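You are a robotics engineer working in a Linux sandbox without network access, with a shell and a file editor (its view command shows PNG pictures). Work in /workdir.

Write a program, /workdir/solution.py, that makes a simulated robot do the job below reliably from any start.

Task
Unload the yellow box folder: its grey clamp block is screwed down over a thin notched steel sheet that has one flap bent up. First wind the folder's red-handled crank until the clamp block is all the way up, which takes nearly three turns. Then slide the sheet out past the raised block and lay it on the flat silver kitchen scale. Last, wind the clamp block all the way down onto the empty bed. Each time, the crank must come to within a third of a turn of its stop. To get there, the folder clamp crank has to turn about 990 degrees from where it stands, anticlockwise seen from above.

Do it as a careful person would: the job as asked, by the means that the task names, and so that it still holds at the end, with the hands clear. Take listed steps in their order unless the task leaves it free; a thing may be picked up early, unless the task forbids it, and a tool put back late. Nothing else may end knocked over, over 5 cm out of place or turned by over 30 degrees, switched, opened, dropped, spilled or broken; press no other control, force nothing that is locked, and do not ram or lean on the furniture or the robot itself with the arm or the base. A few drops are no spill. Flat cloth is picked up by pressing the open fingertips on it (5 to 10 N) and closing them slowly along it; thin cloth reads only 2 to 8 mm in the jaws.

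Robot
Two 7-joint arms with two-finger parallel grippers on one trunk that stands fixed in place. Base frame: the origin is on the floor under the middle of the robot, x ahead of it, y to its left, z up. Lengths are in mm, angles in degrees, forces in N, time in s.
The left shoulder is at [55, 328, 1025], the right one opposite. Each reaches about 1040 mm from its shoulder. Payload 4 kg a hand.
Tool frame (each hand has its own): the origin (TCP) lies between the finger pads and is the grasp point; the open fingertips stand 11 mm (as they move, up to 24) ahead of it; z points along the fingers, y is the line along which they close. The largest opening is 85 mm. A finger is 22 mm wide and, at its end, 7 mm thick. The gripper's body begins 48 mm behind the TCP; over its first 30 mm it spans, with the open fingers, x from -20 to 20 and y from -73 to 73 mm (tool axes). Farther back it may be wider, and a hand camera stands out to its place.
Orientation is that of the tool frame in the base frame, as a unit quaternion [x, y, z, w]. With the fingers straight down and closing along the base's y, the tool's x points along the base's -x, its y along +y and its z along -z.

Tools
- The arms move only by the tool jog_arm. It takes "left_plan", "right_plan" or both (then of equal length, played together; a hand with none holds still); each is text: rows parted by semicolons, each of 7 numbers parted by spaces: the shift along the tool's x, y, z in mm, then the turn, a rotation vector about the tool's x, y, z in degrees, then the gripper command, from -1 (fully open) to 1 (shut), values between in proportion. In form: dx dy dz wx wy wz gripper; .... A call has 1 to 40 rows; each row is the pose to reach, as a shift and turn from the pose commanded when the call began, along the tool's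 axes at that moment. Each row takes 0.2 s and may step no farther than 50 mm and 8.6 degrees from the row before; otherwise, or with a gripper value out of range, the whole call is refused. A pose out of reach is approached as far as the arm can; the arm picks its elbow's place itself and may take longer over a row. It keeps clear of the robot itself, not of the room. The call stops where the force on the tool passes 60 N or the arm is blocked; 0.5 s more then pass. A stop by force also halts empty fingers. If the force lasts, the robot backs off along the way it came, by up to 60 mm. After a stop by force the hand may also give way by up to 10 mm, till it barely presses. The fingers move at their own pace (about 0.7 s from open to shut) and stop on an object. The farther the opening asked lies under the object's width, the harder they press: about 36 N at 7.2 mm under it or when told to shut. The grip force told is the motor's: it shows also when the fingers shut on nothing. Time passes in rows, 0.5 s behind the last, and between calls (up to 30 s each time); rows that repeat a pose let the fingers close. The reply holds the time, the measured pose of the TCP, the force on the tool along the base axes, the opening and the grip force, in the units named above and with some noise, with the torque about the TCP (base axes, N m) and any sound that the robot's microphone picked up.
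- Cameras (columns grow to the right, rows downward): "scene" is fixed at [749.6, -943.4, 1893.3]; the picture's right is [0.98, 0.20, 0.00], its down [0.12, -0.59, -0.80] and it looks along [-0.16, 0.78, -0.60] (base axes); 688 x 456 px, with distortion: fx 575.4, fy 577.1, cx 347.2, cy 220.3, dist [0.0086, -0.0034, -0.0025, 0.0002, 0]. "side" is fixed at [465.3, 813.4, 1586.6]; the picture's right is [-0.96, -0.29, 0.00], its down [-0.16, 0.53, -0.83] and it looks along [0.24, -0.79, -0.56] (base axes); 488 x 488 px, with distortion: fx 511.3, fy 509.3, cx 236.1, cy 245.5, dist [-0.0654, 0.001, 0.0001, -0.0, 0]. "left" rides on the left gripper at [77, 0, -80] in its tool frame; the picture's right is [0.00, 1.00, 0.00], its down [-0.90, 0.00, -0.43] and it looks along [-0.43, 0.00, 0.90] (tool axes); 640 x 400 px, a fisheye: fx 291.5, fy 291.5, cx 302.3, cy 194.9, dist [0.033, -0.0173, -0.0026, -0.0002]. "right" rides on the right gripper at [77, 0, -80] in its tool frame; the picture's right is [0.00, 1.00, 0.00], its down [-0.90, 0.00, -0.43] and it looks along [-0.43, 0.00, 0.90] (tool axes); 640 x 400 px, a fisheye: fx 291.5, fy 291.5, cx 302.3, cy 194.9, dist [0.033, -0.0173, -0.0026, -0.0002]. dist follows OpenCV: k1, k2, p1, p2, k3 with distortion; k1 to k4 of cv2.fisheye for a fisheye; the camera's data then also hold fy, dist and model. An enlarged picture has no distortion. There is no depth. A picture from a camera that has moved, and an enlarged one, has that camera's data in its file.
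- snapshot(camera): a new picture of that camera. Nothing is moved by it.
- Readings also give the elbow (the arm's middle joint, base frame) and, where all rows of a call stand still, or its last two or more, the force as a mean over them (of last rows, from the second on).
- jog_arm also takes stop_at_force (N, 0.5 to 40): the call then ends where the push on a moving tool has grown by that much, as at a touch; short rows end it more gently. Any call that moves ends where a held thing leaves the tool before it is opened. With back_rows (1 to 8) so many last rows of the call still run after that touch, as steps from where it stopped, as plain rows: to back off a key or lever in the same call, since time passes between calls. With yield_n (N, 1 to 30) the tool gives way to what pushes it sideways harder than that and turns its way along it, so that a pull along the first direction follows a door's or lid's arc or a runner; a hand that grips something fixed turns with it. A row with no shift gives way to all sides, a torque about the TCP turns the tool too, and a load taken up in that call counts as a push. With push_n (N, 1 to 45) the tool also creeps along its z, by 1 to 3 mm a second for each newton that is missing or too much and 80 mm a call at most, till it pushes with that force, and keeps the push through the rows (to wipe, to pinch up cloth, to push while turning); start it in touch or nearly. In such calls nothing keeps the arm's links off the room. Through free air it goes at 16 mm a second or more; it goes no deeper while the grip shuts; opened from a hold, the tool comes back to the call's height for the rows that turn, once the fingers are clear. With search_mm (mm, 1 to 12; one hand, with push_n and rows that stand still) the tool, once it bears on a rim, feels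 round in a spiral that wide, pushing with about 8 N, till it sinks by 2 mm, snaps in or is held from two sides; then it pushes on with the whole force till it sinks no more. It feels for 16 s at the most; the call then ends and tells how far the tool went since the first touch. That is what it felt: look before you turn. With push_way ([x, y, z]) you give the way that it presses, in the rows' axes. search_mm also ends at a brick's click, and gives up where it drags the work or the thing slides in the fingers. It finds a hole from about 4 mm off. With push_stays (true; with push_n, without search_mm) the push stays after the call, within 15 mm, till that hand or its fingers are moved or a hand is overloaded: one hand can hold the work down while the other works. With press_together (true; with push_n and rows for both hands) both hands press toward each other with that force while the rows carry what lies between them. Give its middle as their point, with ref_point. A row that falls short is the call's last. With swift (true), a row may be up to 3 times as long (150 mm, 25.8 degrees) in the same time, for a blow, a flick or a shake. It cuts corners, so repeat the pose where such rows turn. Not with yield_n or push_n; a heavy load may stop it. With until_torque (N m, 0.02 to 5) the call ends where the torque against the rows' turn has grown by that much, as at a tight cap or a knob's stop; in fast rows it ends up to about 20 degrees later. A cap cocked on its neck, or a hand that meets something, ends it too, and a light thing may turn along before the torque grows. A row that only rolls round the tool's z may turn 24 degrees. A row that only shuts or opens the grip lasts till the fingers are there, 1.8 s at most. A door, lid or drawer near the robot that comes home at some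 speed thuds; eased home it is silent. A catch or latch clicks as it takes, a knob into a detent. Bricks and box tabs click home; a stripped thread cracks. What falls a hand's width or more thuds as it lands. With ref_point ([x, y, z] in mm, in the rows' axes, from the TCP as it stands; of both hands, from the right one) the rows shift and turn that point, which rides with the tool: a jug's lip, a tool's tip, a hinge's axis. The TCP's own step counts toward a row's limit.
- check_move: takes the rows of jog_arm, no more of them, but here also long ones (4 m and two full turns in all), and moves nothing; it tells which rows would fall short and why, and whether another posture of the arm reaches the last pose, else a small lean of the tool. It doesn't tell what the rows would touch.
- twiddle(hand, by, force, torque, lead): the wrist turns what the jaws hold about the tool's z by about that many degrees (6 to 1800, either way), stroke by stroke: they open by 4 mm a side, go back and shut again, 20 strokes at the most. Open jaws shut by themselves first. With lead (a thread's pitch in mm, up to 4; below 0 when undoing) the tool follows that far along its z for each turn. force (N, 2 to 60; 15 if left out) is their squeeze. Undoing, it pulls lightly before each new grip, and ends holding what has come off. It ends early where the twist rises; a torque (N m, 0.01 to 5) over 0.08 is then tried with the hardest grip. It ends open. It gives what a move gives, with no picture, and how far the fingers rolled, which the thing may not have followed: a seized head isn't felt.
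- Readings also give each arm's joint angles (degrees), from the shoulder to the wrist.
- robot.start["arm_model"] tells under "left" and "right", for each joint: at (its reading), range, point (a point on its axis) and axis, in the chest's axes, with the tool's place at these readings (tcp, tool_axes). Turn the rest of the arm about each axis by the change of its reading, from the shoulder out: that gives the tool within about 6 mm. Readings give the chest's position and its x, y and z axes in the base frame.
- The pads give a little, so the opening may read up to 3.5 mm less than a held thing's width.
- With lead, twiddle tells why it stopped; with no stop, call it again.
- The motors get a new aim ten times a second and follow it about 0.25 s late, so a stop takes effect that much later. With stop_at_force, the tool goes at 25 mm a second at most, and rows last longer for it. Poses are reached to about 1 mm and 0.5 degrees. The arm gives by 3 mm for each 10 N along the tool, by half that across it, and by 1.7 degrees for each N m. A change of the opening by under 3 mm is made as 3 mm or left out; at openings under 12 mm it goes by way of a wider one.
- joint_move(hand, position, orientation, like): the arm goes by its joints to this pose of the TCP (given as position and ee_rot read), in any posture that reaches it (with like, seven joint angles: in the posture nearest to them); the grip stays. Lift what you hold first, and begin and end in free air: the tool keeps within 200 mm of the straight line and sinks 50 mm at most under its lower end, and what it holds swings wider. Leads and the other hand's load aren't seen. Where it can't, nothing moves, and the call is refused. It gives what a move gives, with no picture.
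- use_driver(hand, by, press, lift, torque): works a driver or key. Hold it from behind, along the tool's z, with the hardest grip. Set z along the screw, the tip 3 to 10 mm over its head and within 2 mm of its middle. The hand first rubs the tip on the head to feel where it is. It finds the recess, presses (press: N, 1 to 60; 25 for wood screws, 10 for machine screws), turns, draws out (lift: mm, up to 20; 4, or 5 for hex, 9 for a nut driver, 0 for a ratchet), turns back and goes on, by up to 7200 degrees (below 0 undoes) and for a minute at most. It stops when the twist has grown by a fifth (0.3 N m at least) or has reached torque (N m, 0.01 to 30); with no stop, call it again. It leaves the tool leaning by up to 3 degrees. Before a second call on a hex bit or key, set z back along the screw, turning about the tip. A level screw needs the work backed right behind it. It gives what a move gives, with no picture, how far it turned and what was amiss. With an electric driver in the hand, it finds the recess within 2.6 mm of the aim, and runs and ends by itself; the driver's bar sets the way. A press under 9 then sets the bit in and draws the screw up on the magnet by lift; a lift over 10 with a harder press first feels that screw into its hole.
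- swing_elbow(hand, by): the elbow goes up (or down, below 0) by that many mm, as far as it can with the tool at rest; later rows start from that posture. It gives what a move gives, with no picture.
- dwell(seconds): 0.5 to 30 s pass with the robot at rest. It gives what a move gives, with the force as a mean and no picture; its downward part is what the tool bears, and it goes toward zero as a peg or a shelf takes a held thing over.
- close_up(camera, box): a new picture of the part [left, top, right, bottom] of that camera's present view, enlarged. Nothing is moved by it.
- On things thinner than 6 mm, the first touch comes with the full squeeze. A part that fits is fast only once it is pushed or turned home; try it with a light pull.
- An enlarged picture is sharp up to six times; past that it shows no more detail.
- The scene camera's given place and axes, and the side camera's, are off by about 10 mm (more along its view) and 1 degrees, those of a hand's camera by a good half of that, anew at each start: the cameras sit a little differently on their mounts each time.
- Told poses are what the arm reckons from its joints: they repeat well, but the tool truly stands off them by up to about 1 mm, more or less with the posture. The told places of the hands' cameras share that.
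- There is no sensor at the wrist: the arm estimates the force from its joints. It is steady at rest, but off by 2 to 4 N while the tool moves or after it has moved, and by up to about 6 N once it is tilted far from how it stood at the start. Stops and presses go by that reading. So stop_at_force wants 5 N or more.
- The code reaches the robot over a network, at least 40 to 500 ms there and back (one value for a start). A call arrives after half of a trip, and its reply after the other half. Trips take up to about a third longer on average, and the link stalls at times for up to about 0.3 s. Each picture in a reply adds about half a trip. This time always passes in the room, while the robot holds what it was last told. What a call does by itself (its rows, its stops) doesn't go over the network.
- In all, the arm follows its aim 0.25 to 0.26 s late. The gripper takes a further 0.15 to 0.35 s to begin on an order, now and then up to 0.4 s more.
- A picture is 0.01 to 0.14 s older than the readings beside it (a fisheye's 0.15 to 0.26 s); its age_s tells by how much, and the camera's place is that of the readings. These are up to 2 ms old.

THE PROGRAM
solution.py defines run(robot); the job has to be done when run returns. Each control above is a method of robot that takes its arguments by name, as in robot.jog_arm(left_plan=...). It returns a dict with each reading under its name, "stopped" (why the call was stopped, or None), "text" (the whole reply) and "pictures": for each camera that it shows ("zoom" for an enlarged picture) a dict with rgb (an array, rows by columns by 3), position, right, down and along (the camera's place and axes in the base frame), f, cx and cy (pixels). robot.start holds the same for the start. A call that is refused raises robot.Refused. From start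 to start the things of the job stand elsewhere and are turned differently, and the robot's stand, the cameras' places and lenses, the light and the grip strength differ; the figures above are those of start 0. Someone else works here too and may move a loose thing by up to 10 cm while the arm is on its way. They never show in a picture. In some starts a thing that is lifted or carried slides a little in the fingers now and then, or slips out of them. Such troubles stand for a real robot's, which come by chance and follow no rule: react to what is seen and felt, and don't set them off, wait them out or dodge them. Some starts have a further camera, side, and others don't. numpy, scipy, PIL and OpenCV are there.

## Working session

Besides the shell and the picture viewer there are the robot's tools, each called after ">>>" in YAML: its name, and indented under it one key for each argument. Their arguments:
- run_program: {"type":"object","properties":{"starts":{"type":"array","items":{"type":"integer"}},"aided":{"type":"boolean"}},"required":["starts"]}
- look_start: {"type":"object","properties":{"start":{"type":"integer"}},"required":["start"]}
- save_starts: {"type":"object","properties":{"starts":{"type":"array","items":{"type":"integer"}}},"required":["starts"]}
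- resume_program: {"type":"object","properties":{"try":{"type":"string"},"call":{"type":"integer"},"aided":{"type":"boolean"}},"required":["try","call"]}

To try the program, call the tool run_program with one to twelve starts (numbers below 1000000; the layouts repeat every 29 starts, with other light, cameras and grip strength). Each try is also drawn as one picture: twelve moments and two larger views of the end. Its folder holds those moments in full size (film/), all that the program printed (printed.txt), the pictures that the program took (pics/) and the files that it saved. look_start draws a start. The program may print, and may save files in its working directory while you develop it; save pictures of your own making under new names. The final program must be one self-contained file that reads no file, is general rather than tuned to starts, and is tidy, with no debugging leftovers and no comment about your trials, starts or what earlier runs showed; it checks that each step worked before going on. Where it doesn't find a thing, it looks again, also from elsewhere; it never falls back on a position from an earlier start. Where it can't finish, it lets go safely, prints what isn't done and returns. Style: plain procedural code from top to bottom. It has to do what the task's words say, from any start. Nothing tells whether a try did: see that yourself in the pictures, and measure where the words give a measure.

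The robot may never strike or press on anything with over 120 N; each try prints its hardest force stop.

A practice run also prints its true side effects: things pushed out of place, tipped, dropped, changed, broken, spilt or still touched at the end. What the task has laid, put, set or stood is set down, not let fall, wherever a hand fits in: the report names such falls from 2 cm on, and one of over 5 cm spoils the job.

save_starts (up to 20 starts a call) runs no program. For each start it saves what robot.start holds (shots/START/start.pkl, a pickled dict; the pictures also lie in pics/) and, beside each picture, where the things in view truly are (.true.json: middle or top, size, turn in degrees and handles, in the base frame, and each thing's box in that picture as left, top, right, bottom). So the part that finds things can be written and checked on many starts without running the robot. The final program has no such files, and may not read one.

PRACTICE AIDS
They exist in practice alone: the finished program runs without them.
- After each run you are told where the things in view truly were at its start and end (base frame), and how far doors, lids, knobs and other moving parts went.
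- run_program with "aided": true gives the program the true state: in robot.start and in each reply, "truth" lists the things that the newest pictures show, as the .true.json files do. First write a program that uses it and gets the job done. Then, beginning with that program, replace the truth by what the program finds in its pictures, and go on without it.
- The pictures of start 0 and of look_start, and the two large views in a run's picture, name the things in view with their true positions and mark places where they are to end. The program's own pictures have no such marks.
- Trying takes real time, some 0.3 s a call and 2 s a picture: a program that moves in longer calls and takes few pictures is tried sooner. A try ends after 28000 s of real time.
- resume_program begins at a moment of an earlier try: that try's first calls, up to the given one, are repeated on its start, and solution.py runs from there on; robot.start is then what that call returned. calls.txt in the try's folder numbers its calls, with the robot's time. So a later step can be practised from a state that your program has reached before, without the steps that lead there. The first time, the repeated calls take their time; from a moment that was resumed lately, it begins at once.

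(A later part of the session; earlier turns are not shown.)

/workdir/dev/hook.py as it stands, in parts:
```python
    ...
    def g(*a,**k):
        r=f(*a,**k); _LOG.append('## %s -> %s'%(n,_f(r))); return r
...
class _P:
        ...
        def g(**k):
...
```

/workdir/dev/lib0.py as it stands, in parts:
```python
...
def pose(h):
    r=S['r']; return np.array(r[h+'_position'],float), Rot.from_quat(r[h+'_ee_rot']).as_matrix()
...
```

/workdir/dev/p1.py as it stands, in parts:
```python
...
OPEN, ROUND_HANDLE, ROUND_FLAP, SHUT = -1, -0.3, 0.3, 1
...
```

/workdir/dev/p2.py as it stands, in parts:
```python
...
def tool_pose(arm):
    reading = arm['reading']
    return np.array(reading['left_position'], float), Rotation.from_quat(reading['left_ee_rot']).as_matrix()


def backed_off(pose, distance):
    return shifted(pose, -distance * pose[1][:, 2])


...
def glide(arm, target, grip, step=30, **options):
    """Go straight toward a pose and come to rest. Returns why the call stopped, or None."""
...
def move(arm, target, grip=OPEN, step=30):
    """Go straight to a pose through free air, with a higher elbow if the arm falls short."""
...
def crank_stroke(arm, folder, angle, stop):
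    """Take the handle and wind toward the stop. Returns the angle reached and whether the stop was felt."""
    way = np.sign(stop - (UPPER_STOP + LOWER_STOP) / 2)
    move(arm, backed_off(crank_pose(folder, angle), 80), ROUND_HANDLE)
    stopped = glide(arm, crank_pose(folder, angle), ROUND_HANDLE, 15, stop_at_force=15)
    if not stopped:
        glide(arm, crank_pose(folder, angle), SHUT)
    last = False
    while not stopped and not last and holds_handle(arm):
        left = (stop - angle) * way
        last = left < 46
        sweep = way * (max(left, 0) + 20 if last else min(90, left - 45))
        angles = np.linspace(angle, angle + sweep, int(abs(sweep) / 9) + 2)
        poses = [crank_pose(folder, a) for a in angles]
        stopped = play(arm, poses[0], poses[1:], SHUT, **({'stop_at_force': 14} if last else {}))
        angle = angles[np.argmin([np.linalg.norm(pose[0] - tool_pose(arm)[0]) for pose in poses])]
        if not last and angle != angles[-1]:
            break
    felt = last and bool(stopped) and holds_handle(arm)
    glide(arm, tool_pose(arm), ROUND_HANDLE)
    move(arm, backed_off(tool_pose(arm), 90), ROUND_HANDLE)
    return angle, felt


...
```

```bash
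cd /workdir; head -75 runs/011_start7/log.txt | cut -c1-260
```

```text
1 joint t8 p[480.0, 329.5, 1320.5] F[-0.2, -0.7, 0.4] w85.1/0.0 q[22, -27, 17, 110, 5, 28, 4] ey408   now90.0 sheet[630.0, 330.0, 961.0] y90.0 t0
2 snapshot now90.0 sheet[630.0, 330.0, 961.0] y90.0 t0
-- view 0
3 jog_a t10 p[479.4, 150.1, 1319.6] F[-1.1, -1.0, 1.0] w85.1/0.0 q[-9, -21, -32, 104, 15, 29, -28] ey312   now90.0 sheet[630.0, 330.0, 961.0] y90.0 t0
4 snapshot now90.0 sheet[630.0, 330.0, 961.0] y90.0 t0
-- view 1
## fit -> (P([685.5, 331.0, 956.4] [0.0, 0.0, -0.3]), 0.75, [-0.05, 0.05, 0.12, -0.1, -0.1, -0.13])
## spot_folder -> P([685.5, 331.0, 956.4] [0.0, 0.0, -0.3])
5 jog_a t12 p[465.6, 271.8, 1187.9] F[-0.1, -2.0, 0.8] w85.1/0.0 q[-31, -29, -35, 135, 0, -2, -53] ey229   now90.0 sheet[630.0, 330.0, 961.0] y90.0 t0
6 snapshot now90.0 sheet[630.0, 330.0, 961.0] y90.0 t0
-- view 2
7 jog_a t16 p[485.9, 501.3, 1178.9] F[2.0, -2.4, 1.9] w85.1/0.0 q[79, -79, 50, 108, 50, 54, 12] ey735   now90.0 sheet[630.0, 330.0, 961.0] y90.0 t0
8 snapshot now90.0 sheet[630.0, 330.0, 961.0] y90.0 t0
-- view 3
9 jog_a t18 p[524.5, 371.5, 1258.6] F[0.5, -0.6, -0.6] w85.1/0.0 q[93, -36, 53, 89, 48, 73, 10] ey571   now90.0 sheet[630.0, 330.0, 961.0] y90.0 t0
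10 snapshot now90.0 sheet[630.0, 330.0, 961.0] y90.0 t0
-- view 4
## fit -> (P([681.9, 330.5, 959.5] [0.0, 0.0, 0.1]), 0.77, [1.95, -2.2, -3.61, -0.46, -0.23, -0.25])
## find_folder -> P([681.9, 330.5, 959.5] [0.0, 0.0, 0.1])
11 jog_a t20 p[482.5, 330.1, 1338.7] F[-1.4, -0.8, -0.6] w85.1/0.1 q[68, -27, 30, 92, 46, 66, -37] ey508   now90.0 sheet[630.0, 330.0, 961.0] y90.0 t0
12 joint t23 p[481.9, 330.2, 1339.4] F[-1.0, -1.7, 0.3] w85.1/0.0 q[21, -19, 11, 91, 13, 53, -11] ey385   now90.0 sheet[630.0, 330.0, 961.0] y90.0 t0
13 snapshot now90.0 sheet[630.0, 330.0, 961.0] y90.0 t0
-- view 5
## spot_handle -> -0.45
14 jog_a t26 p[694.8, 330.2, 1236.5] F[-0.8, -1.5, 0.3] w55.2/0.0 q[18, 9, 22, 86, -10, 31, 8] ey314   now90.0 sheet[630.0, 330.0, 961.0] y90.0 t0
15 jog_a t30 p[759.9, 329.7, 1191.2] F[0.5, -2.1, 0.4] w55.2/0.1 q[13, 19, 19, 81, -17, 26, 13] ey304   now90.0 sheet[630.0, 330.0, 961.0] y90.0 t0
16 jog_a t31 p[760.3, 329.9, 1190.0] F[0.6, -1.7, 1.4] w23.2/38.0 q[13, 19, 18, 82, -17, 25, 14] ey305   now90.1 sheet[630.0, 330.0, 961.0] y90.0 t0
17 jog_a t34 p[679.1, 402.5, 1192.2] F[8.3, -1.9, 2.7] w22.7/39.1 q[-2, 9, 10, 95, -27, 24, 30] ey338   now176.1 sheet[630.0, 330.0, 960.0] y90.0 t0
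18 jog_a t37 p[588.2, 339.7, 1194.2] F[-4.3, 6.2, 1.2] w22.7/38.2 q[-2, -4, -1, 108, 2, 21, -2] ey334   now261.8 sheet[630.0, 330.0, 960.0] y90.0 t0
19 jog_a t39 p[588.1, 339.6, 1194.2] F[-0.5, -1.0, 1.0] w55.7/0.0 q[-2, -4, -2, 108, 2, 21, -2] ey334   now261.9 sheet[630.0, 330.0, 960.0] y90.0 t0
20 jog_a t40 p[515.9, 330.0, 1244.9] F[0.4, -0.5, 0.4] w55.7/0.1 q[-2, -16, -1, 107, -1, 33, 1] ey332   now261.9 sheet[630.0, 330.0, 960.0] y90.0 t0
21 swing t41 p[516.0, 330.4, 1244.7] F[-0.1, -0.9, 0.8] w55.7/0.1 q[-1, -16, -1, 107, -1, 33, 1] ey333  ['left hand out of reach, approached as far as the arm can: row 1'] now261.9 sheet[630.0, 330.0, 960.0] y90.0 t0
22 jog_a t42 p[514.1, 337.6, 1245.4] F[-0.6, -1.4, 0.3] w55.7/0.1 q[-3, -16, -2, 107, 0, 33, -1] ey330   now261.9 sheet[630.0, 330.0, 960.0] y90.0 t0
## crank_stroke -> (171.37, False)
23 jog_a t44 p[480.8, 330.2, 1340.2] F[-1.1, -1.2, 0.2] w85.1/0.1 q[0, -18, 0, 91, 0, 52, 0] ey337   now261.9 sheet[630.0, 330.0, 960.0] y90.0 t0
24 joint t46 p[481.9, 329.7, 1339.3] F[-1.3, -0.8, 0.2] w85.1/0.1 q[20, -19, 11, 92, 13, 53, -11] ey383   now261.9 sheet[630.0, 330.0, 960.0] y90.0 t0
25 snapshot now261.9 sheet[630.0, 330.0, 960.0] y90.0 t0
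-- view 6
## spot_handle -> 172.24
26 jog_a t47 p[524.8, 340.5, 1239.8] F[-0.3, -1.1, 1.1] w55.2/0.2 q[21, -15, 17, 107, 11, 33, -8] ey374   now261.9 sheet[630.0, 330.0, 960.0] y90.0 t0
27 jog_a t51 p[590.7, 340.5, 1194.8] F[-0.5, -1.5, 0.3] w55.2/0.1 q[23, -5, 23, 108, 4, 22, -2] ey349   now261.9 sheet[630.0, 330.0, 960.0] y90.0 t0
28 jog_a t53 p[590.8, 341.0, 1193.8] F[-0.1, -0.7, -0.4] w22.7/38.4 q[24, -5, 24, 108, 2, 22, 0] ey349   now261.4 sheet[630.0, 330.0, 960.0] y90.0 t0
29 jog_a t56 p[660.5, 258.8, 1195.8] F[-8.1, 0.0, 1.0] w22.7/38.2 q[22, 6, 12, 96, 19, 24, -25] ey317   now347.1 sheet[630.0, 330.0, 960.0] y90.0 t0
30 jog_a t59 p[762.8, 311.4, 1198.0] F[9.4, -9.7, 0.7] w23.2/37.3 q[4, 19, 3, 79, 2, 27, -3] ey325   now435.2 sheet[630.0, 330.0, 960.0] y90.0 t0
31 jog_a t61 p[761.6, 312.0, 1198.2] F[0.3, -0.3, 0.6] w55.7/0.1 q[4, 19, 3, 79, 1, 27, -2] ey326   now435.3 sheet[630.0, 330.0, 960.0] y90.0 t0
32 jog_a t62 p[684.6, 320.5, 1250.1] F[0.2, -1.0, 1.0] w55.7/0.1 q[4, 8, 2, 85, 2, 32, -2] ey332   now435.3 sheet[630.0, 330.0, 960.0] y90.0 t0
33 swing t63 p[685.0, 320.6, 1249.6] F[0.1, -0.9, 1.0] w55.7/0.0 q[3, 8, 2, 85, 2, 32, -2] ey332  ['left hand out of reach, approached as far as the arm can: row 1'] now435.3 sheet[630.0, 330.0, 960.0] y90.0 t0
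34 jog_a t64 p[688.6, 311.8, 1249.8] F[-0.9, -1.2, 0.9] w55.7/0.2 q[5, 8, 2, 84, 3, 33, -3] ey330   now435.3 sheet[630.0, 330.0, 960.0] y90.0 t0
## crank_stroke -> (344.05, False)
35 jog_a t66 p[481.3, 331.3, 1339.5] F[0.3, -1.5, -0.4] w85.1/0.1 q[4, -19, 3, 91, 2, 52, -1] ey344   now435.3 sheet[630.0, 330.0, 960.0] y90.0 t0
36 joint t68 p[482.3, 330.2, 1339.4] F[-1.1, -1.3, -0.3] w85.1/0.0 q[21, -19, 11, 92, 13, 53, -11] ey384   now435.3 sheet[630.0, 330.0, 960.0] y90.0 t0
37 snapshot now435.3 sheet[630.0, 330.0, 960.0] y90.0 t0
-- view 7
## spot_handle -> 344.74
38 jog_a t71 p[690.6, 310.5, 1243.3] F[-1.1, -0.7, 0.8] w55.2/0.1 q[18, 9, 19, 86, -3, 31, 0] ey315   now435.3 sheet[630.0, 330.0, 960.0] y90.0 t0
39 jog_a t75 p[757.2, 311.2, 1199.0] F[-0.2, -1.1, 0.3] w55.2/0.1 q[13, 18, 16, 81, -9, 26, 5] ey304   now435.3 sheet[630.0, 330.0, 960.0] y90.0 t0
40 jog_a t76 p[757.3, 311.0, 1197.6] F[0.1, -1.0, 0.4] w23.5/37.8 q[13, 18, 16, 81, -10, 26, 5] ey305   now435.0 sheet[630.0, 330.0, 960.0] y90.0 t0
41 jog_a t79 p[700.8, 399.2, 1200.2] F[8.5, -4.0, 1.0] w23.2/38.6 q[-3, 11, 8, 90, -23, 26, 26] ey340   now522.0 sheet[630.0, 330.0, 960.0] y90.0 t0
42 jog_a t82 p[596.2, 357.6, 1202.2] F[7.4, 4.8, 1.0] w22.7/38.7 q[-4, -3, 0, 106, -6, 23, 7] ey334   now607.2 sheet[630.0, 330.0, 960.0] y90.0 t0
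43 jog_a t84 p[596.0, 357.5, 1202.2] F[-0.5, -1.1, 0.6] w55.2/0.0 q[-4, -3, 1, 106, -6, 23, 8] ey334   now607.4 sheet[630.0, 330.0, 960.0] y90.0 t0
44 jog_a t85 p[519.1, 351.0, 1254.2] F[0.0, -0.9, -0.5] w55.2/0.1 q[-4, -15, 2, 105, -8, 36, 10] ey328   now607.4 sheet[630.0, 330.0, 960.0] y90.0 t0
## crank_stroke -> (516.56, False)
45 jog_a t87 p[481.4, 329.6, 1339.3] F[1.0, -1.0, 0.0] w85.1/0.1 q[-6, -18, -3, 91, -4, 52, 4] ey321   now607.4 sheet[630.0, 330.0, 960.0] y90.0 t0
46 joint t89 p[481.9, 330.2, 1339.2] F[-0.1, -0.9, 0.0] w85.1/0.0 q[21, -19, 12, 91, 13, 53, -11] ey385   now607.4 sheet[630.0, 330.0, 960.0] y90.0 t0
47 snapshot now607.4 sheet[630.0, 330.0, 960.0] y90.0 t0
-- view 8
## spot_handle -> 517.12
48 jog_a t91 p[531.1, 359.2, 1248.0] F[-0.8, -1.3, 1.7] w55.2/0.1 q[22, -15, 21, 105, 9, 34, -5] ey376   now607.4 sheet[630.0, 330.0, 960.0] y90.0 t0
49 jog_a t95 p[596.6, 358.3, 1202.7] F[-1.3, -1.2, 1.3] w55.2/0.0 q[27, -5, 30, 106, -3, 23, 7] ey350   now607.4 sheet[630.0, 330.0, 960.0] y90.0 t0
50 jog_a t96 p[596.7, 358.8, 1201.6] F[1.5, -1.8, 1.8] w22.7/38.7 q[28, -5, 31, 106, -5, 23, 8] ey350   now606.8 sheet[630.0, 330.0, 960.0] y90.0 t0
51 jog_a t99 p[638.7, 266.3, 1203.7] F[-7.4, 1.2, 2.1] w22.7/38.4 q[25, 3, 15, 99, 19, 25, -25] ey325   now690.6 sheet[630.0, 330.0, 960.0] y90.0 t0
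52 jog_a t102 p[753.9, 293.5, 1205.5] F[1.4, -10.7, 0.6] w22.7/37.6 q[10, 18, 8, 79, 1, 28, -5] ey313   now780.0 sheet[630.0, 330.0, 960.0] y90.0 t0
53 jog_a t104 p[754.0, 293.7, 1205.5] F[-1.2, -1.0, -0.8] w55.7/0.1 q[10, 18, 8, 79, 2, 28, -5] ey312   now780.2 sheet[630.0, 330.0, 960.0] y90.0 t0
54 jog_a t106 p[679.1, 302.2, 1257.5] F[0.3, -0.6, -0.3] w55.7/0.1 q[11, 7, 8, 84, 3, 34, -6] ey326   now780.2 sheet[630.0, 330.0, 960.0] y90.0 t0
55 swing t107 p[679.4, 302.4, 1257.2] F[0.3, -0.6, -0.3] w55.7/0.0 q[11, 7, 8, 84, 3, 34, -6] ey325  ['left hand out of reach, approached as far as the arm can: row 1'] now780.2 sheet[630.0, 330.0, 960.0] y90.0 t0
```

```bash
cd /workdir; sed -n '22,$p' runs/011_start3/log.txt | grep -v "## fit" | cut -c1-230 | head -130
```

```text
13 snapshot now90.0 sheet[780.0, 130.0, 961.0] y90.0 t0
-- view 5
## spot_handle -> -0.39
14 jog_a t38 p[843.7, 139.0, 1237.3] F[-0.1, 1.0, 0.7] w55.2/0.1 q[1, 42, -47, 44, 55, 54, -31] ey334   now90.0 sheet[780.0, 130.0, 961.0] y90.0 t0
15 jog_a t42 p[909.7, 128.6, 1191.1] F[-0.1, 1.4, 1.1] w55.2/0.1 q[6, 53, -45, 29, 55, 54, -23] ey302   now90.0 sheet[780.0, 130.0, 961.0] y90.0 t0
16 jog_a t44 p[909.1, 130.1, 1192.8] F[1.3, 1.0, 2.3] w23.2/27.0 q[6, 52, -45, 30, 56, 53, -24] ey304   now90.2 sheet[780.0, 130.0, 961.0] y90.0 t0
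17 jog_a t47 p[824.8, 204.8, 1194.0] F[5.9, 0.3, 1.9] w23.2/27.3 q[-12, 36, -47, 63, 55, 41, -35] ey390   now175.1 sheet[780.0, 130.0, 960.0] y90.0 t0
18 jog_a t50 p[738.8, 143.1, 1195.1] F[-6.8, 10.2, 1.9] w22.8/28.1 q[-6, 26, -43, 77, 59, 41, -52] ey355   now261.7 sheet[780.0, 130.0, 960.0] y90.0 t0
19 jog_a t52 p[738.8, 143.0, 1195.1] F[-0.6, 1.4, 0.4] w55.5/0.0 q[-6, 26, -43, 77, 59, 41, -53] ey355   now261.9 sheet[780.0, 130.0, 960.0] y90.0 t0
20 jog_a t54 p[666.1, 141.8, 1245.8] F[-0.8, 1.0, 0.8] w55.5/0.1 q[-13, 15, -49, 82, 47, 42, -45] ey361   now261.9 sheet[780.0, 130.0, 960.0] y90.0 t0
21 swing t56 p[665.9, 141.6, 1246.1] F[-0.8, 1.7, 1.1] w55.5/0.1 q[-2, 13, -33, 82, 39, 39, -40] ey340  ['left hand out of reach, approached as far as the arm can: row 1'] now261.9 sheet[780.0, 130.0, 960.0] y90.0 t0
22 jog_a t57 p[664.9, 149.4, 1246.9] F[-0.3, 1.5, 1.1] w55.5/0.1 q[-1, 12, -32, 82, 41, 40, -43] ey338   now261.9 sheet[780.0, 130.0, 960.0] y90.0 t0
## crank_stroke -> (171.43, False)
23 jog_a t59 p[632.0, 130.1, 1340.8] F[-1.0, 2.8, 0.1] w85.2/0.1 q[8, 12, -33, 65, 42, 62, -43] ey324   now261.9 sheet[780.0, 130.0, 960.0] y90.0 t0
24 joint t61 p[631.9, 130.1, 1340.7] F[-0.2, 1.9, 0.3] w85.2/0.2 q[-2, 15, -49, 64, 50, 65, -46] ey341   now261.9 sheet[780.0, 130.0, 960.0] y90.0 t0
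25 snapshot now261.9 sheet[780.0, 130.0, 960.0] y90.0 t0
-- view 6
## spot_handle -> 171.98
26 jog_a t64 p[675.2, 151.2, 1241.4] F[-1.1, 1.1, 0.5] w55.2/0.0 q[-14, 16, -48, 82, 46, 41, -43] ey364   now261.9 sheet[780.0, 130.0, 960.0] y90.0 t0
27 jog_a t68 p[740.4, 142.7, 1194.7] F[-0.7, 1.2, 0.9] w55.2/0.0 q[-7, 26, -43, 77, 55, 39, -48] ey359   now261.9 sheet[780.0, 130.0, 960.0] y90.0 t0
28 jog_a t70 p[739.3, 142.8, 1195.9] F[-3.2, 0.0, 0.5] w22.8/27.6 q[-7, 26, -43, 77, 56, 39, -49] ey358   now262.2 sheet[780.0, 130.0, 960.0] y90.0 t0
29 jog_a t73 p[812.2, 59.8, 1197.8] F[-8.7, 2.5, -1.0] w22.8/27.8 q[9, 40, -40, 53, 60, 50, -46] ey294   now347.2 sheet[780.0, 130.0, 960.0] y90.0 t0
30 jog_a t76 p[909.5, 115.6, 1199.5] F[5.8, -5.8, 1.1] w23.2/26.9 q[9, 53, -43, 25, 54, 55, -23] ey284   now438.8 sheet[780.0, 130.0, 960.0] y90.0 t0
31 jog_a t79 p[837.2, 203.2, 1201.3] F[6.7, -3.0, 0.8] w22.8/28.0 q[-11, 38, -46, 59, 53, 42, -32] ey384   now528.7 sheet[780.0, 130.0, 960.0] y90.0 t0
32 jog_a t82 p[740.9, 151.7, 1202.8] F[-3.8, 8.1, -0.6] w22.8/26.9 q[-8, 26, -44, 76, 56, 40, -49] ey361   now614.8 sheet[780.0, 130.0, 960.0] y90.0 t0
33 jog_a t85 p[740.9, 151.8, 1202.8] F[-0.8, 1.2, 0.5] w55.5/0.2 q[-8, 26, -44, 76, 56, 40, -49] ey361   now614.8 sheet[780.0, 130.0, 960.0] y90.0 t0
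34 jog_a t86 p[666.2, 151.7, 1254.6] F[-0.5, 2.1, -0.5] w55.5/0.1 q[-15, 15, -49, 81, 45, 42, -43] ey363   now614.8 sheet[780.0, 130.0, 960.0] y90.0 t0
35 swing t88 p[666.5, 151.6, 1254.5] F[-0.1, 1.4, 0.0] w55.5/0.0 q[-1, 12, -30, 81, 34, 39, -36] ey338  ['left hand out of reach, approached as far as the arm can: row 1'] now614.8 sheet[780.0, 130.0, 960.0] y90.0 t0
36 jog_a t90 p[668.1, 159.4, 1254.7] F[-0.9, 0.5, 1.0] w55.5/0.0 q[-1, 12, -30, 80, 34, 40, -36] ey338   now614.8 sheet[780.0, 130.0, 960.0] y90.0 t0
## crank_stroke -> (523.79, False)
37 jog_a t92 p[630.4, 129.6, 1340.9] F[0.2, 2.3, 0.8] w85.2/0.0 q[10, 12, -29, 65, 41, 61, -43] ey321   now614.8 sheet[780.0, 130.0, 960.0] y90.0 t0
38 joint t94 p[632.2, 130.0, 1340.1] F[-0.6, 1.5, 0.3] w85.2/0.1 q[-2, 15, -49, 65, 50, 65, -47] ey342   now614.8 sheet[780.0, 130.0, 960.0] y90.0 t0
39 snapshot now614.8 sheet[780.0, 130.0, 960.0] y90.0 t0
-- view 7
## spot_handle -> 524.95
40 jog_a t96 p[676.0, 160.5, 1249.4] F[-0.3, 1.3, 0.4] w55.2/0.1 q[-15, 16, -49, 80, 44, 42, -41] ey366   now614.8 sheet[780.0, 130.0, 960.0] y90.0 t0
41 jog_a t101 p[742.3, 150.7, 1202.7] F[-0.7, 1.1, 0.8] w55.2/0.0 q[-9, 26, -44, 76, 54, 39, -46] ey365   now614.8 sheet[780.0, 130.0, 960.0] y90.0 t0
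42 jog_a t102 p[742.3, 151.6, 1203.3] F[-2.3, 3.2, 1.4] w22.8/27.9 q[-8, 26, -44, 76, 54, 40, -46] ey364   now615.0 sheet[780.0, 130.0, 960.0] y90.0 t0
43 jog_a t106 p[803.2, 61.9, 1205.3] F[-4.9, 3.2, 0.4] w22.8/27.6 q[9, 38, -39, 54, 58, 50, -45] ey296   now701.5 sheet[780.0, 130.0, 960.0] y90.0 t0
44 jog_a t109 p[906.5, 99.4, 1207.1] F[10.6, -11.5, 3.6] w23.2/26.9 q[12, 55, -43, 18, 54, 59, -20] ey263   now785.8 sheet[780.0, 130.0, 960.0] y90.0 t0
45 jog_a t111 p[906.8, 99.8, 1207.1] F[0.0, 0.9, 0.5] w56.0/0.1 q[12, 55, -43, 18, 54, 59, -20] ey263   now786.2 sheet[780.0, 130.0, 960.0] y90.0 t0
46 jog_a t113 p[833.9, 121.1, 1258.9] F[-0.8, -0.4, 1.2] w56.0/0.0 q[5, 40, -43, 40, 52, 56, -29] ey315   now786.2 sheet[780.0, 130.0, 960.0] y90.0 t0
47 swing t115 p[834.3, 120.4, 1259.0] F[-0.5, -0.7, 0.4] w56.0/0.0 q[12, 37, -19, 40, 30, 52, -22] ey283  ['left hand out of reach, approached as far as the arm can: row 1'] now786.2 sheet[780.0, 130.0, 960.0] y90.0 t0
48 jog_a t117 p[834.4, 108.9, 1258.0] F[-0.7, 1.1, 0.7] w56.0/0.0 q[13, 38, -19, 39, 30, 53, -22] ey276   now786.2 sheet[780.0, 130.0, 960.0] y90.0 t0
## crank_stroke -> (696.77, False)
49 jog_a t119 p[631.1, 130.8, 1340.6] F[-0.7, 1.9, 1.1] w84.8/0.0 q[21, 10, -15, 66, 36, 59, -40] ey309   now786.2 sheet[780.0, 130.0, 960.0] y90.0 t0
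50 joint t122 p[631.4, 130.4, 1340.5] F[-0.8, 1.1, 0.3] w84.8/0.0 q[-2, 15, -49, 64, 50, 65, -46] ey341   now786.2 sheet[780.0, 130.0, 960.0] y90.0 t0
51 snapshot now786.2 sheet[780.0, 130.0, 960.0] y90.0 t0
-- view 8
## spot_handle -> 695.09
52 jog_a t126 p[836.8, 107.1, 1254.0] F[-0.2, 2.0, 0.3] w56.0/0.0 q[6, 42, -45, 39, 56, 57, -31] ey309   now786.2 sheet[780.0, 130.0, 960.0] y90.0 t0
53 jog_a t131 p[903.0, 98.8, 1206.1] F[-0.9, 1.3, 0.3] w56.0/0.1 q[11, 54, -44, 23, 55, 57, -23] ey273   now786.2 sheet[780.0, 130.0, 960.0] y90.0 t0
54 jog_a t133 p[902.4, 98.9, 1205.8] F[-2.6, 1.8, 0.7] w23.2/27.0 q[11, 54, -43, 22, 56, 58, -23] ey270   now784.9 sheet[780.0, 130.0, 960.0] y90.0 t0
55 jog_a t136 p[861.0, 194.2, 1207.9] F[5.6, -3.8, -3.4] w22.8/28.1 q[-7, 42, -49, 49, 54, 48, -29] ey373   now869.7 sheet[780.0, 130.0, 960.0] y90.0 t0
56 jog_a t139 p[747.9, 172.9, 1209.8] F[-2.3, 9.1, -3.7] w22.8/27.9 q[-12, 27, -48, 74, 55, 42, -45] ey375   now956.6 sheet[780.0, 130.0, 960.0] y90.0 t0
57 jog_a t142 p[747.8, 172.8, 1209.9] F[-0.7, 1.3, -0.2] w55.5/0.0 q[-12, 27, -48, 74, 55, 42, -45] ey375   now956.7 sheet[780.0, 130.0, 960.0] y90.0 t0
58 jog_a t145 p[673.7, 173.0, 1264.0] F[-0.6, 0.7, 0.1] w55.5/0.1 q[-21, 16, -55, 79, 43, 44, -38] ey377   now956.7 sheet[780.0, 130.0, 960.0] y90.0 t0
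59 swing t146 p[673.6, 173.1, 1264.1] F[-0.3, 0.8, -0.4] w55.2/0.0 q[-14, 13, -43, 79, 36, 41, -34] ey359  ['left hand out of reach, approached as far as the arm can: row 1'] now956.7 sheet[780.0, 130.0, 960.0] y90.0 t0
60 jog_a t148 p[675.2, 179.3, 1262.0] F[-1.2, 0.6, 0.5] w55.5/0.2 q[-13, 14, -42, 79, 38, 42, -35] ey358   now956.7 sheet[780.0, 130.0, 960.0] y90.0 t0
## crank_stroke -> (866.91, False)
61 jog_a t150 p[631.2, 129.9, 1340.0] F[0.0, 0.7, 0.3] w85.2/0.0 q[3, 13, -41, 65, 45, 63, -45] ey333   now956.7 sheet[780.0, 130.0, 960.0] y90.0 t0
62 joint t151 p[631.8, 130.7, 1340.6] F[-0.2, 0.4, 0.7] w85.2/0.1 q[-2, 14, -48, 65, 49, 64, -46] ey341   now956.7 sheet[780.0, 130.0, 960.0] y90.0 t0
63 snapshot now956.7 sheet[780.0, 130.0, 960.0] y90.0 t0
-- view 9
## spot_handle -> 866.38
64 jog_a t154 p[687.5, 181.2, 1257.5] F[-1.1, 0.8, -0.5] w55.2/0.1 q[-19, 17, -51, 78, 42, 42, -36] ey376   now956.7 sheet[780.0, 130.0, 960.0] y90.0 t0
65 jog_a t158 p[752.6, 172.4, 1209.7] F[-1.3, 1.5, -0.1] w55.2/0.1 q[-11, 26, -44, 74, 51, 38, -41] ey371   now956.7 sheet[780.0, 130.0, 960.0] y90.0 t0
66 jog_a t160 p[753.9, 173.4, 1211.8] F[-0.9, 0.3, -0.1] w22.8/27.8 q[-12, 26, -45, 74, 50, 38, -40] ey374   now956.1 sheet[780.0, 130.0, 960.0] y90.0 t0
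67 jog_a t163 p[764.4, 85.6, 1212.9] F[-4.9, 4.7, 0.2] w22.8/27.9 q[4, 32, -40, 64, 57, 48, -48] ey320   now1029.1 sheet[780.0, 130.0, 960.0] y90.0 t0
68 jog_a t167 p[831.6, 57.5, 1214.2] F[-2.4, 0.0, 0.3] w22.8/27.8 q[11, 43, -39, 44, 57, 53, -38] ey282 stopped in row 7 (left hand): the force on the tool changed by as much as was asked; the commanded pose now lies on the row's 
69 jog_a t169 p[831.9, 58.8, 1214.6] F[-0.5, 0.6, 0.1] w55.5/0.0 q[11, 42, -39, 44, 56, 53, -38] ey283   now1079.8 sheet[780.0, 130.0, 960.0] y90.0 t0
70 jog_a t172 p[758.7, 67.9, 1265.3] F[-0.7, 1.8, -0.1] w55.5/0.1 q[9, 32, -40, 54, 53, 55, -41] ey304   now1079.8 sheet[780.0, 130.0, 960.0] y90.0 t0
## crank_stroke -> (993.75, True)
71 jog_a t174 p[632.2, 129.9, 1340.4] F[-1.0, -0.2, 0.8] w85.2/0.0 q[2, 14, -42, 64, 46, 64, -45] ey334   now1079.8 sheet[780.0, 130.0, 960.0] y90.0 t0
72 joint t175 p[632.2, 129.7, 1340.2] F[-0.8, 0.1, 0.7] w85.2/0.1 q[-1, 14, -47, 64, 49, 65, -46] ey339   now1079.8 sheet[780.0, 130.0, 960.0] y90.0 t0
73 snapshot now1079.8 sheet[780.0, 130.0, 960.0] y90.0 t0
-- view 10
## spot_handle -> 990.05
74 jog_a t178 p[642.3, 0.3, 1220.8] F[-0.7, 1.5, 1.0] w85.2/0.0 q[-21, 30, -71, 78, 33, 36, -5] ey413   now1079.8 sheet[780.0, 130.0, 960.0] y90.0 t0
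75 snapshot now1079.8 sheet[780.0, 130.0, 960.0] y90.0 t0
-- view 11
## spot_scale -> P([809.2, -327.9, 879.0] [0.0, 0.0, 0.0])
## find_scale -> P([809.2, -327.9, 879.0] [0.0, 0.0, 0.0])
76 jog_a t182 p[642.3, 149.9, 1082.3] F[-0.7, -0.1, -0.5] w85.2/0.0 q[22, 16, -6, 103, 59, 26, -74] ey292   now1079.8 sheet[780.0, 130.0, 960.0] y90.0 t0
77 snapshot now1079.8 sheet[780.0, 130.0, 960.0] y90.0 t0
-- view 12
## find_seated_sheet -> P([780.4, 130.5, 960.6] [0.0, 0.0, 0.2])
## place_on -> P([787.2, -315.9, 879.0] [0.0, 0.0, -35.0])
78 jog_a t185 p[695.4, 220.7, 1030.7] F[0.6, -0.4, 0.0] w30.4/0.0 q[18, 22, 2, 109, 115, 14, -125] ey287   now1079.8 sheet[780.0, 130.0, 960.0] y90.0 t0
79 jog_a t189 p[754.7, 219.8, 991.6] F[-1.3, 2.0, 1.1] w30.4/0.2 q[11, 32, -4, 101, 123, 16, -130] ey292   now1079.8 sheet[780.0, 130.0, 960.0] y90.0 t0
80 jog_a t190 p[753.8, 220.6, 991.7] F[-0.3, 1.3, 1.5] w0.8/20.6 q[11, 32, -5, 102, 123, 17, -131] ey293   now1079.8 sheet[780.0, 130.0, 961.0] y90.0 t0
## pinch -> True
81 jog_a t193 p[753.9, 222.3, 994.7] F[-1.2, 1.0, -0.4] w1.2/20.7 q[11, 32, -4, 101, 122, 16, -130] ey292   now1079.8 sheet[780.0, 132.0, 963.0] y90.0 t0
82 jog_a t199 p[623.2, 222.9, 995.5] F[0.5, 1.2, 0.1] w1.2/20.7 q[8, 20, -14, 124, 133, 27, -144] ey316   now1079.8 sheet[649.0, 132.0, 964.0] y90.0 t0
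83 jog_a t201 p[623.3, 219.7, 1028.4] F[-1.0, 0.9, -1.5] w1.2/20.7 q[13, 16, -9, 121, 119, 22, -131] ey311   now1079.8 sheet[650.0, 130.0, 996.0] y90.0 t1
84 jog_a t206 p[623.0, -90.6, 1030.2] F[-0.7, 1.7, -2.1] w1.2/20.6 q[45, 38, -15, 84, 79, 52, -104] ey154   now1079.8 sheet[649.0, -181.0, 999.0] y90.0 t0
## place_on -> P([787.2, -315.9, 879.0] [0.0, 0.0, -35.0])
85 jog_a t209 p[711.7, -152.1, 1029.8] F[-1.3, 1.1, -1.4] w1.2/20.4 q[22, 44, -29, 76, 75, 18, -62] ey227   now1079.8 sheet[681.0, -241.0, 993.0] y55.0 t2
86 jog_a t212 p[710.5, -152.7, 960.2] F[-2.3, -0.3, -1.8] w1.2/20.7 q[28, 47, -18, 80, 106, 11, -99] ey193   now1079.8 sheet[680.0, -242.0, 923.0] y55.0 t2
87 snapshot now1079.8 sheet[680.0, -242.0, 923.0] y55.0 t2
-- view 13
## spot_scale -> P([810.9, -330.6, 879.4] [0.0, 0.0, 0.8])
## place_on -> P([790.9, -316.6, 879.4] [0.0, 0.0, -35.0])
88 jog_a t215 p[822.1, -227.8, 965.4] F[-0.1, 0.6, -0.8] w1.2/20.4 q[26, 68, -38, 40, 67, 25, -37] ey164   now1079.8 sheet[793.0, -317.0, 927.0] y55.0 t1
89 jog_a t217 p[820.3, -227.7, 933.7] F[-1.3, 0.0, -0.3] w1.2/20.4 q[27, 69, -34, 42, 68, 21, -42] ey160   now1079.8 sheet[790.0, -317.0, 895.0] y55.0 t1
90 snapshot now1079.8 sheet[790.0, -317.0, 895.0] y55.0 t1
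-- view 14
91 jog_a t220 p[822.6, -228.2, 916.9] F[-0.5, -0.2, -0.7] w1.2/20.5 q[27, 70, -30, 44, 71, 17, -47] ey154   now1079.8 sheet[793.0, -318.0, 879.0] y55.0 t0
92 jog_a t222 p[822.4, -228.6, 917.1] F[-0.5, -0.6, -0.1] w20.8/0.0 q[27, 70, -30, 44, 71, 17, -47] ey154   now1079.8 sheet[792.0, -319.0, 879.0] y55.0 t0
93 jog_a t225 p[809.3, -218.4, 971.4] F[-0.1, 0.4, -0.2] w20.8/0.1 q[25, 64, -34, 48, 70, 20, -46] ey175   now1079.8 sheet[792.0, -319.0, 879.0] y55.0 t0
94 jog_a t227 p[668.9, -194.7, 1080.4] F[-0.8, 0.3, 0.2] w85.2/0.2 q[24, 45, -42, 64, 61, 39, -44] ey217   now1079.8 sheet[792.0, -319.0, 879.0] y55.0 t0
95 snapshot now1079.8 sheet[792.0, -319.0, 879.0] y55.0 t0
-- view 15
96 jog_a t230 p[743.9, -123.1, 1140.6] F[-2.0, 0.9, 0.0] w85.2/0.1 q[7, 57, -72, 42, 49, 54, 8] ey300   now1079.8 sheet[792.0, -319.0, 879.0] y55.0 t0
97 snapshot now1079.8 sheet[792.0, -319.0, 879.0] y55.0 t0
-- view 16
## find_loose_sheet -> P([792.9, -316.0, 879.9] [-0.1, 0.6, -35.4])
## lies_on -> True
98 jog_a t234 p[632.4, 130.6, 1340.6] F[-0.7, 1.5, -0.6] w85.2/0.1 q[-4, 16, -53, 64, 52, 66, -47] ey346   now1079.8 sheet[792.0, -319.0, 879.0] y55.0 t0
99 joint t236 p[631.5, 129.6, 1340.2] F[-1.2, 1.6, -0.3] w85.2/0.0 q[-2, 15, -50, 64, 50, 65, -46] ey341   now1079.8 sheet[792.0, -319.0, 879.0] y55.0 t0
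100 snapshot now1079.8 sheet[792.0, -319.0, 879.0] y55.0 t0
-- view 17
## spot_handle -> 989.91
101 jog_a t239 p[761.8, 66.6, 1259.5] F[-0.4, 0.5, 0.8] w55.2/0.1 q[7, 33, -44, 54, 58, 56, -43] ey309   now1079.8 sheet[792.0, -319.0, 879.0] y55.0 t0
102 jog_a t243 p[826.5, 58.1, 1214.0] F[0.7, 0.5, 0.5] w55.2/0.0 q[10, 43, -43, 46, 61, 54, -40] ey291   now1079.8 sheet[792.0, -319.0, 879.0] y55.0 t0
103 jog_a t245 p[826.2, 58.2, 1213.5] F[-0.1, 0.3, 1.2] w22.8/27.2 q[9, 42, -43, 46, 61, 54, -41] ey291   now1079.8 sheet[792.0, -319.0, 879.0] y55.0 t0
104 jog_a t248 p[738.1, 128.1, 1211.3] F[-0.5, -3.5, 0.6] w22.8/27.6 q[-7, 26, -47, 74, 56, 42, -48] ey361   now994.3 sheet[792.0, -319.0, 879.0] y55.0 t0
105 jog_a t251 p[820.6, 204.7, 1208.9] F[-5.4, 2.1, 0.3] w22.8/28.0 q[-13, 36, -50, 61, 53, 43, -32] ey394   now902.3 sheet[792.0, -319.0, 879.0] y55.0 t0
106 jog_a t254 p[911.0, 136.7, 1207.4] F[2.8, 5.3, 1.4] w23.2/27.1 q[7, 53, -45, 24, 54, 56, -21] ey298   now815.6 sheet[792.0, -319.0, 879.0] y55.0 t0
107 jog_a t256 p[911.0, 136.7, 1207.4] F[-0.5, 0.7, 0.8] w54.8/0.0 q[7, 53, -45, 25, 54, 56, -21] ey299   now815.4 sheet[792.0, -319.0, 879.0] y55.0 t0
```

```bash
cd /workdir; python - <<'E'
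s=open('dev/p2.py').read()
old=s[s.index("        angle = angles[np.argmin("):s.index("    felt = last and")]
new='''        reached = angles[np.argmin([np.linalg.norm(pose[0] - tool_pose(arm)[0]) for pose in poses])]
        angle = angles[-1]
        if stopped or abs(angle - reached) > 20:
            angle = reached
            break
'''
s=s.replace(old,new)
s=s.replace("    move(arm, backed_off(tool_pose(arm), 90), ROUND_HANDLE)\n    return angle, felt","    glide(arm, backed_off(tool_pose(arm), 90), ROUND_HANDLE)\n    return angle, felt")
open('dev/p2.py','w').write(s)
E
cat dev/p1.py dev/p2.py dev/hook.py > solution.py; grep -h -o "stopped in.*" runs/011_start8/log.txt | head -2; awk '/find_scale/,/lies_on/' runs/011_start8/log.txt | grep -v "^--" | cut -c1-190
cat > dev/sm.py <<'E'
import sys,re,glob,numpy as np
for d in sorted(glob.glob('runs/%s_start*'%sys.argv[1]),key=lambda s:int(s.split('start')[1])):
    L=open(d+'/log.txt').read().split('\n'); Q=[];F=[];odd=[]
    for l in L:
        m=re.search(r'F(\[.*?\]) w.* q(\[.*?\]) ey(-?\d+)',l)
        if m: Q.append(eval(m[2])); F.append(np.linalg.norm(eval(m[1])))
        if 'out of reach' in l or 'swing' in l or 'left the tool' in l or 'sound' in l or 'micro' in l or ('stopped' in l and 'w2' not in l): odd.append(l[:330])
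    Q=np.abs(np.array(Q)); g=lambda n:[l.split('-> ')[1] for l in L if l.startswith('## '+n)]
    print(d[5:],open(d+'/printed.txt').read().strip()[:150 if 'Stop' in open(d+'/printed.txt').read() else 4],'calls',len(Q),'maxq',Q.max(0)[[0,2,3,4,6]],'maxF %.0f'%max(F),'folder',g('find_folder'),'crank',g('spot_handle'),'loose',g('find_loose'))
    for o in odd: print('     ',o)
E
```

```text
stopped in row 7 (left hand): the force on the tool changed by as much as was asked; the commanded pose now lies on the row's line, as far along as the tool got  now1080.0 sheet[630.0, 130.0, 960.0] y90.0 t0
stopped in row 7 (left hand): the force on the tool changed by as much as was asked; the commanded pose now lies on the row's line, as far along as the tool got  now-0.0 sheet[641.0, -317.0, 878.0] y56.0 t0
## find_scale -> P([658.0, -330.8, 878.4] [0.0, 0.0, -0.1])
84 jog_a t163 p[489.5, 149.3, 1082.7] F[-0.7, 0.3, 0.0] w85.3/0.1 q[36, 0, -8, 122, 64, 36, -90] ey336   now1080.0 sheet[630.0, 130.0, 960.0] y90.0 t0
85 snapshot now1080.0 sheet[630.0, 130.0, 960.0] y90.0 t0
## fit -> (P([628.8, 128.7, 959.8] [0.0, 0.0, 0.1]), 0.97, [0.0, 0.0, 0.0, 0.0, 0.0, 0.0])
## find_seated_sheet -> P([628.8, 128.7, 959.8] [0.0, 0.0, 0.1])
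## place_on -> P([636.0, -318.8, 878.4] [0.0, 0.0, -35.0])
86 jog_a t165 p[551.5, 218.5, 1037.3] F[-0.2, -0.4, -0.5] w30.2/0.1 q[24, 6, 2, 123, 67, 18, -82] ey318   now1080.0 sheet[630.0, 130.0, 960.0] y90.0 t0
87 jog_a t168 p[602.6, 218.7, 990.4] F[-0.8, 0.0, -0.7] w30.2/0.1 q[25, 16, 7, 120, 97, 12, -111] ey285   now1080.0 sheet[630.0, 130.0, 960.0] y90.0 t0
88 jog_a t170 p[602.6, 218.9, 991.8] F[0.1, 0.6, -2.6] w1.1/22.3 q[25, 16, 7, 120, 95, 12, -109] ey285   now1080.0 sheet[630.0, 129.0, 961.0] y90.0 t0
## pinch -> True
89 jog_a t171 p[603.2, 220.0, 992.6] F[-0.3, 0.0, -3.6] w0.7/22.7 q[25, 16, 7, 120, 94, 12, -108] ey286   now1080.0 sheet[630.0, 130.0, 961.0] y90.0 t0
90 jog_a t177 p[471.0, 220.5, 994.4] F[1.4, 0.4, -3.1] w1.1/23.0 q[30, 2, 0, 138, 96, 22, -118] ey329   now1080.0 sheet[499.0, 131.0, 963.0] y90.0 t0
91 jog_a t178 p[472.2, 218.3, 1029.7] F[-0.6, 1.1, -2.9] w1.1/22.4 q[31, -3, 0, 133, 73, 23, -95] ey346   now1080.0 sheet[500.0, 129.0, 998.0] y90.0 t0
92 jog_a t183 p[471.6, -91.2, 1029.5] F[-0.1, 2.3, -2.3] w1.1/22.5 q[58, 27, -12, 93, 62, 57, -103] ey170   now1080.0 sheet[499.0, -181.0, 998.0] y90.0 t0
## place_on -> P([636.0, -318.8, 878.4] [0.0, 0.0, -35.0])
93 jog_a t186 p[559.5, -155.6, 1029.5] F[-1.5, 1.5, -2.7] w1.1/22.9 q[34, 31, -23, 90, 60, 25, -62] ey217   now1080.0 sheet[531.0, -245.0, 998.0] y55.0 t0
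94 jog_a t188 p[559.2, -155.2, 958.8] F[-1.2, 0.7, -3.0] w1.1/22.8 q[44, 34, -6, 96, 76, 13, -83] ey169   now1080.0 sheet[530.0, -244.0, 927.0] y55.0 t1
95 snapshot now1080.0 sheet[530.0, -244.0, 927.0] y55.0 t1
## fit -> (P([529.0, -244.9, 925.1] [0.2, 0.9, -35.7]), 0.67, [0.0, 0.0, 0.0, 0.0, 0.0, 0.0])
## fit -> (P([658.5, -332.9, 878.9] [0.0, 0.0, 0.1]), 0.89, [0.0, 0.0, 0.0, 0.0, 0.0, 0.0])
## fit -> (P([645.9, -325.8, 878.5] [0.0, 0.0, -10.3]), 0.22, [0.0, 0.0, 0.0, 0.0, 0.0, 0.0])
## fit -> (P([676.2, -323.4, 878.5] [0.0, 0.0, -14.8]), 0.22, [0.0, 0.0, 0.0, 0.0, 0.0, 0.0])
## fit -> (P([658.7, -332.7, 878.9] [0.0, 0.0, 0.4]), 0.93, [0.0, 0.0, 0.0, 0.0, 0.0, 0.0])
## spot_scale -> P([658.7, -332.7, 878.9] [0.0, 0.0, 0.4])
## place_on -> P([638.7, -318.7, 878.9] [0.0, 0.0, -35.0])
96 jog_a t190 p[668.0, -228.9, 962.2] F[-1.8, 1.8, -2.8] w1.1/22.1 q[35, 51, -23, 66, 60, 27, -53] ey149   now1080.0 sheet[641.0, -319.0, 931.0] y56.0 t1
97 jog_a t192 p[667.5, -227.7, 932.4] F[0.3, 0.6, -2.5] w1.1/22.5 q[36, 52, -20, 68, 64, 24, -59] ey140   now1080.0 sheet[640.0, -318.0, 901.0] y55.0 t1
98 snapshot now1080.0 sheet[640.0, -318.0, 901.0] y56.0 t1
## fit -> (P([638.6, -318.6, 898.6] [-0.2, -0.1, -35.2]), 0.95, [0.0, 0.0, 0.0, 0.0, 0.0, 0.0])
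99 jog_a t194 p[667.2, -228.1, 914.3] F[-0.4, 0.8, -1.8] w1.1/22.0 q[37, 53, -17, 69, 66, 22, -62] ey131   now1080.0 sheet[640.0, -318.0, 882.0] y56.0 t1
100 jog_a t195 p[667.3, -228.0, 914.3] F[-1.7, 1.2, -0.3] w20.9/0.1 q[37, 53, -17, 69, 66, 22, -62] ey131   now1080.0 sheet[641.0, -317.0, 878.0] y56.0 t0
101 jog_a t197 p[654.6, -220.1, 973.3] F[-0.8, -0.1, -1.4] w20.9/0.1 q[35, 48, -23, 70, 60, 27, -55] ey156   now1080.0 sheet[641.0, -317.0, 878.0] y56.0 t0
102 jog_a t199 p[517.0, -197.4, 1080.2] F[0.3, 0.8, -0.4] w85.3/0.1 q[41, 28, -23, 87, 60, 32, -65] ey207   now1080.0 sheet[641.0, -317.0, 878.0] y56.0 t0
103 snapshot now1080.0 sheet[641.0, -317.0, 878.0] y56.0 t0
104 jog_a t201 p[591.2, -126.1, 1139.9] F[0.8, 0.7, -2.0] w85.3/0.0 q[-4, 43, -76, 78, 56, 42, -19] ey360   now1080.0 sheet[641.0, -317.0, 878.0] y56.0 t0
105 snapshot now1080.0 sheet[641.0, -317.0, 878.0] y56.0 t0
## fit -> (P([620.7, -326.1, 926.9] [7.6, -13.0, 166.1]), 0.11, [0.0, 0.0, 0.0, 0.0, 0.0, 0.0])
## fit -> (P([606.9, -298.2, 913.2] [2.7, 5.6, 74.0]), 0.18, [0.0, 0.0, 0.0, 0.0, 0.0, 0.0])
## fit -> (P([651.9, -345.9, 900.7] [-2.8, 5.1, -125.1]), 0.23, [0.0, 0.0, 0.0, 0.0, 0.0, 0.0])
## fit -> (P([640.0, -316.8, 876.9] [-0.6, 0.4, -34.8]), 0.78, [0.0, 0.0, 0.0, 0.0, 0.0, 0.0])
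## fit -> (P([640.1, -317.1, 876.2] [-0.8, 0.3, -34.8]), 0.8, [0.0, 0.0, 0.0, 0.0, 0.0, 0.0])
## fit -> (P([639.5, -318.0, 876.5] [-1.5, 1.3, 145.4]), 0.46, [0.0, 0.0, 0.0, 0.0, 0.0, 0.0])
## fit -> (P([640.1, -317.2, 876.0] [-0.9, 0.2, -34.8]), 0.8, [0.0, 0.0, 0.0, 0.0, 0.0, 0.0])
## fit -> (P([639.6, -318.0, 876.4] [-1.6, 1.3, 145.4]), 0.45, [0.0, 0.0, 0.0, 0.0, 0.0, 0.0])
## find_loose_sheet -> P([640.1, -317.1, 876.2] [-0.8, 0.3, -34.8])
## lies_on -> True
```

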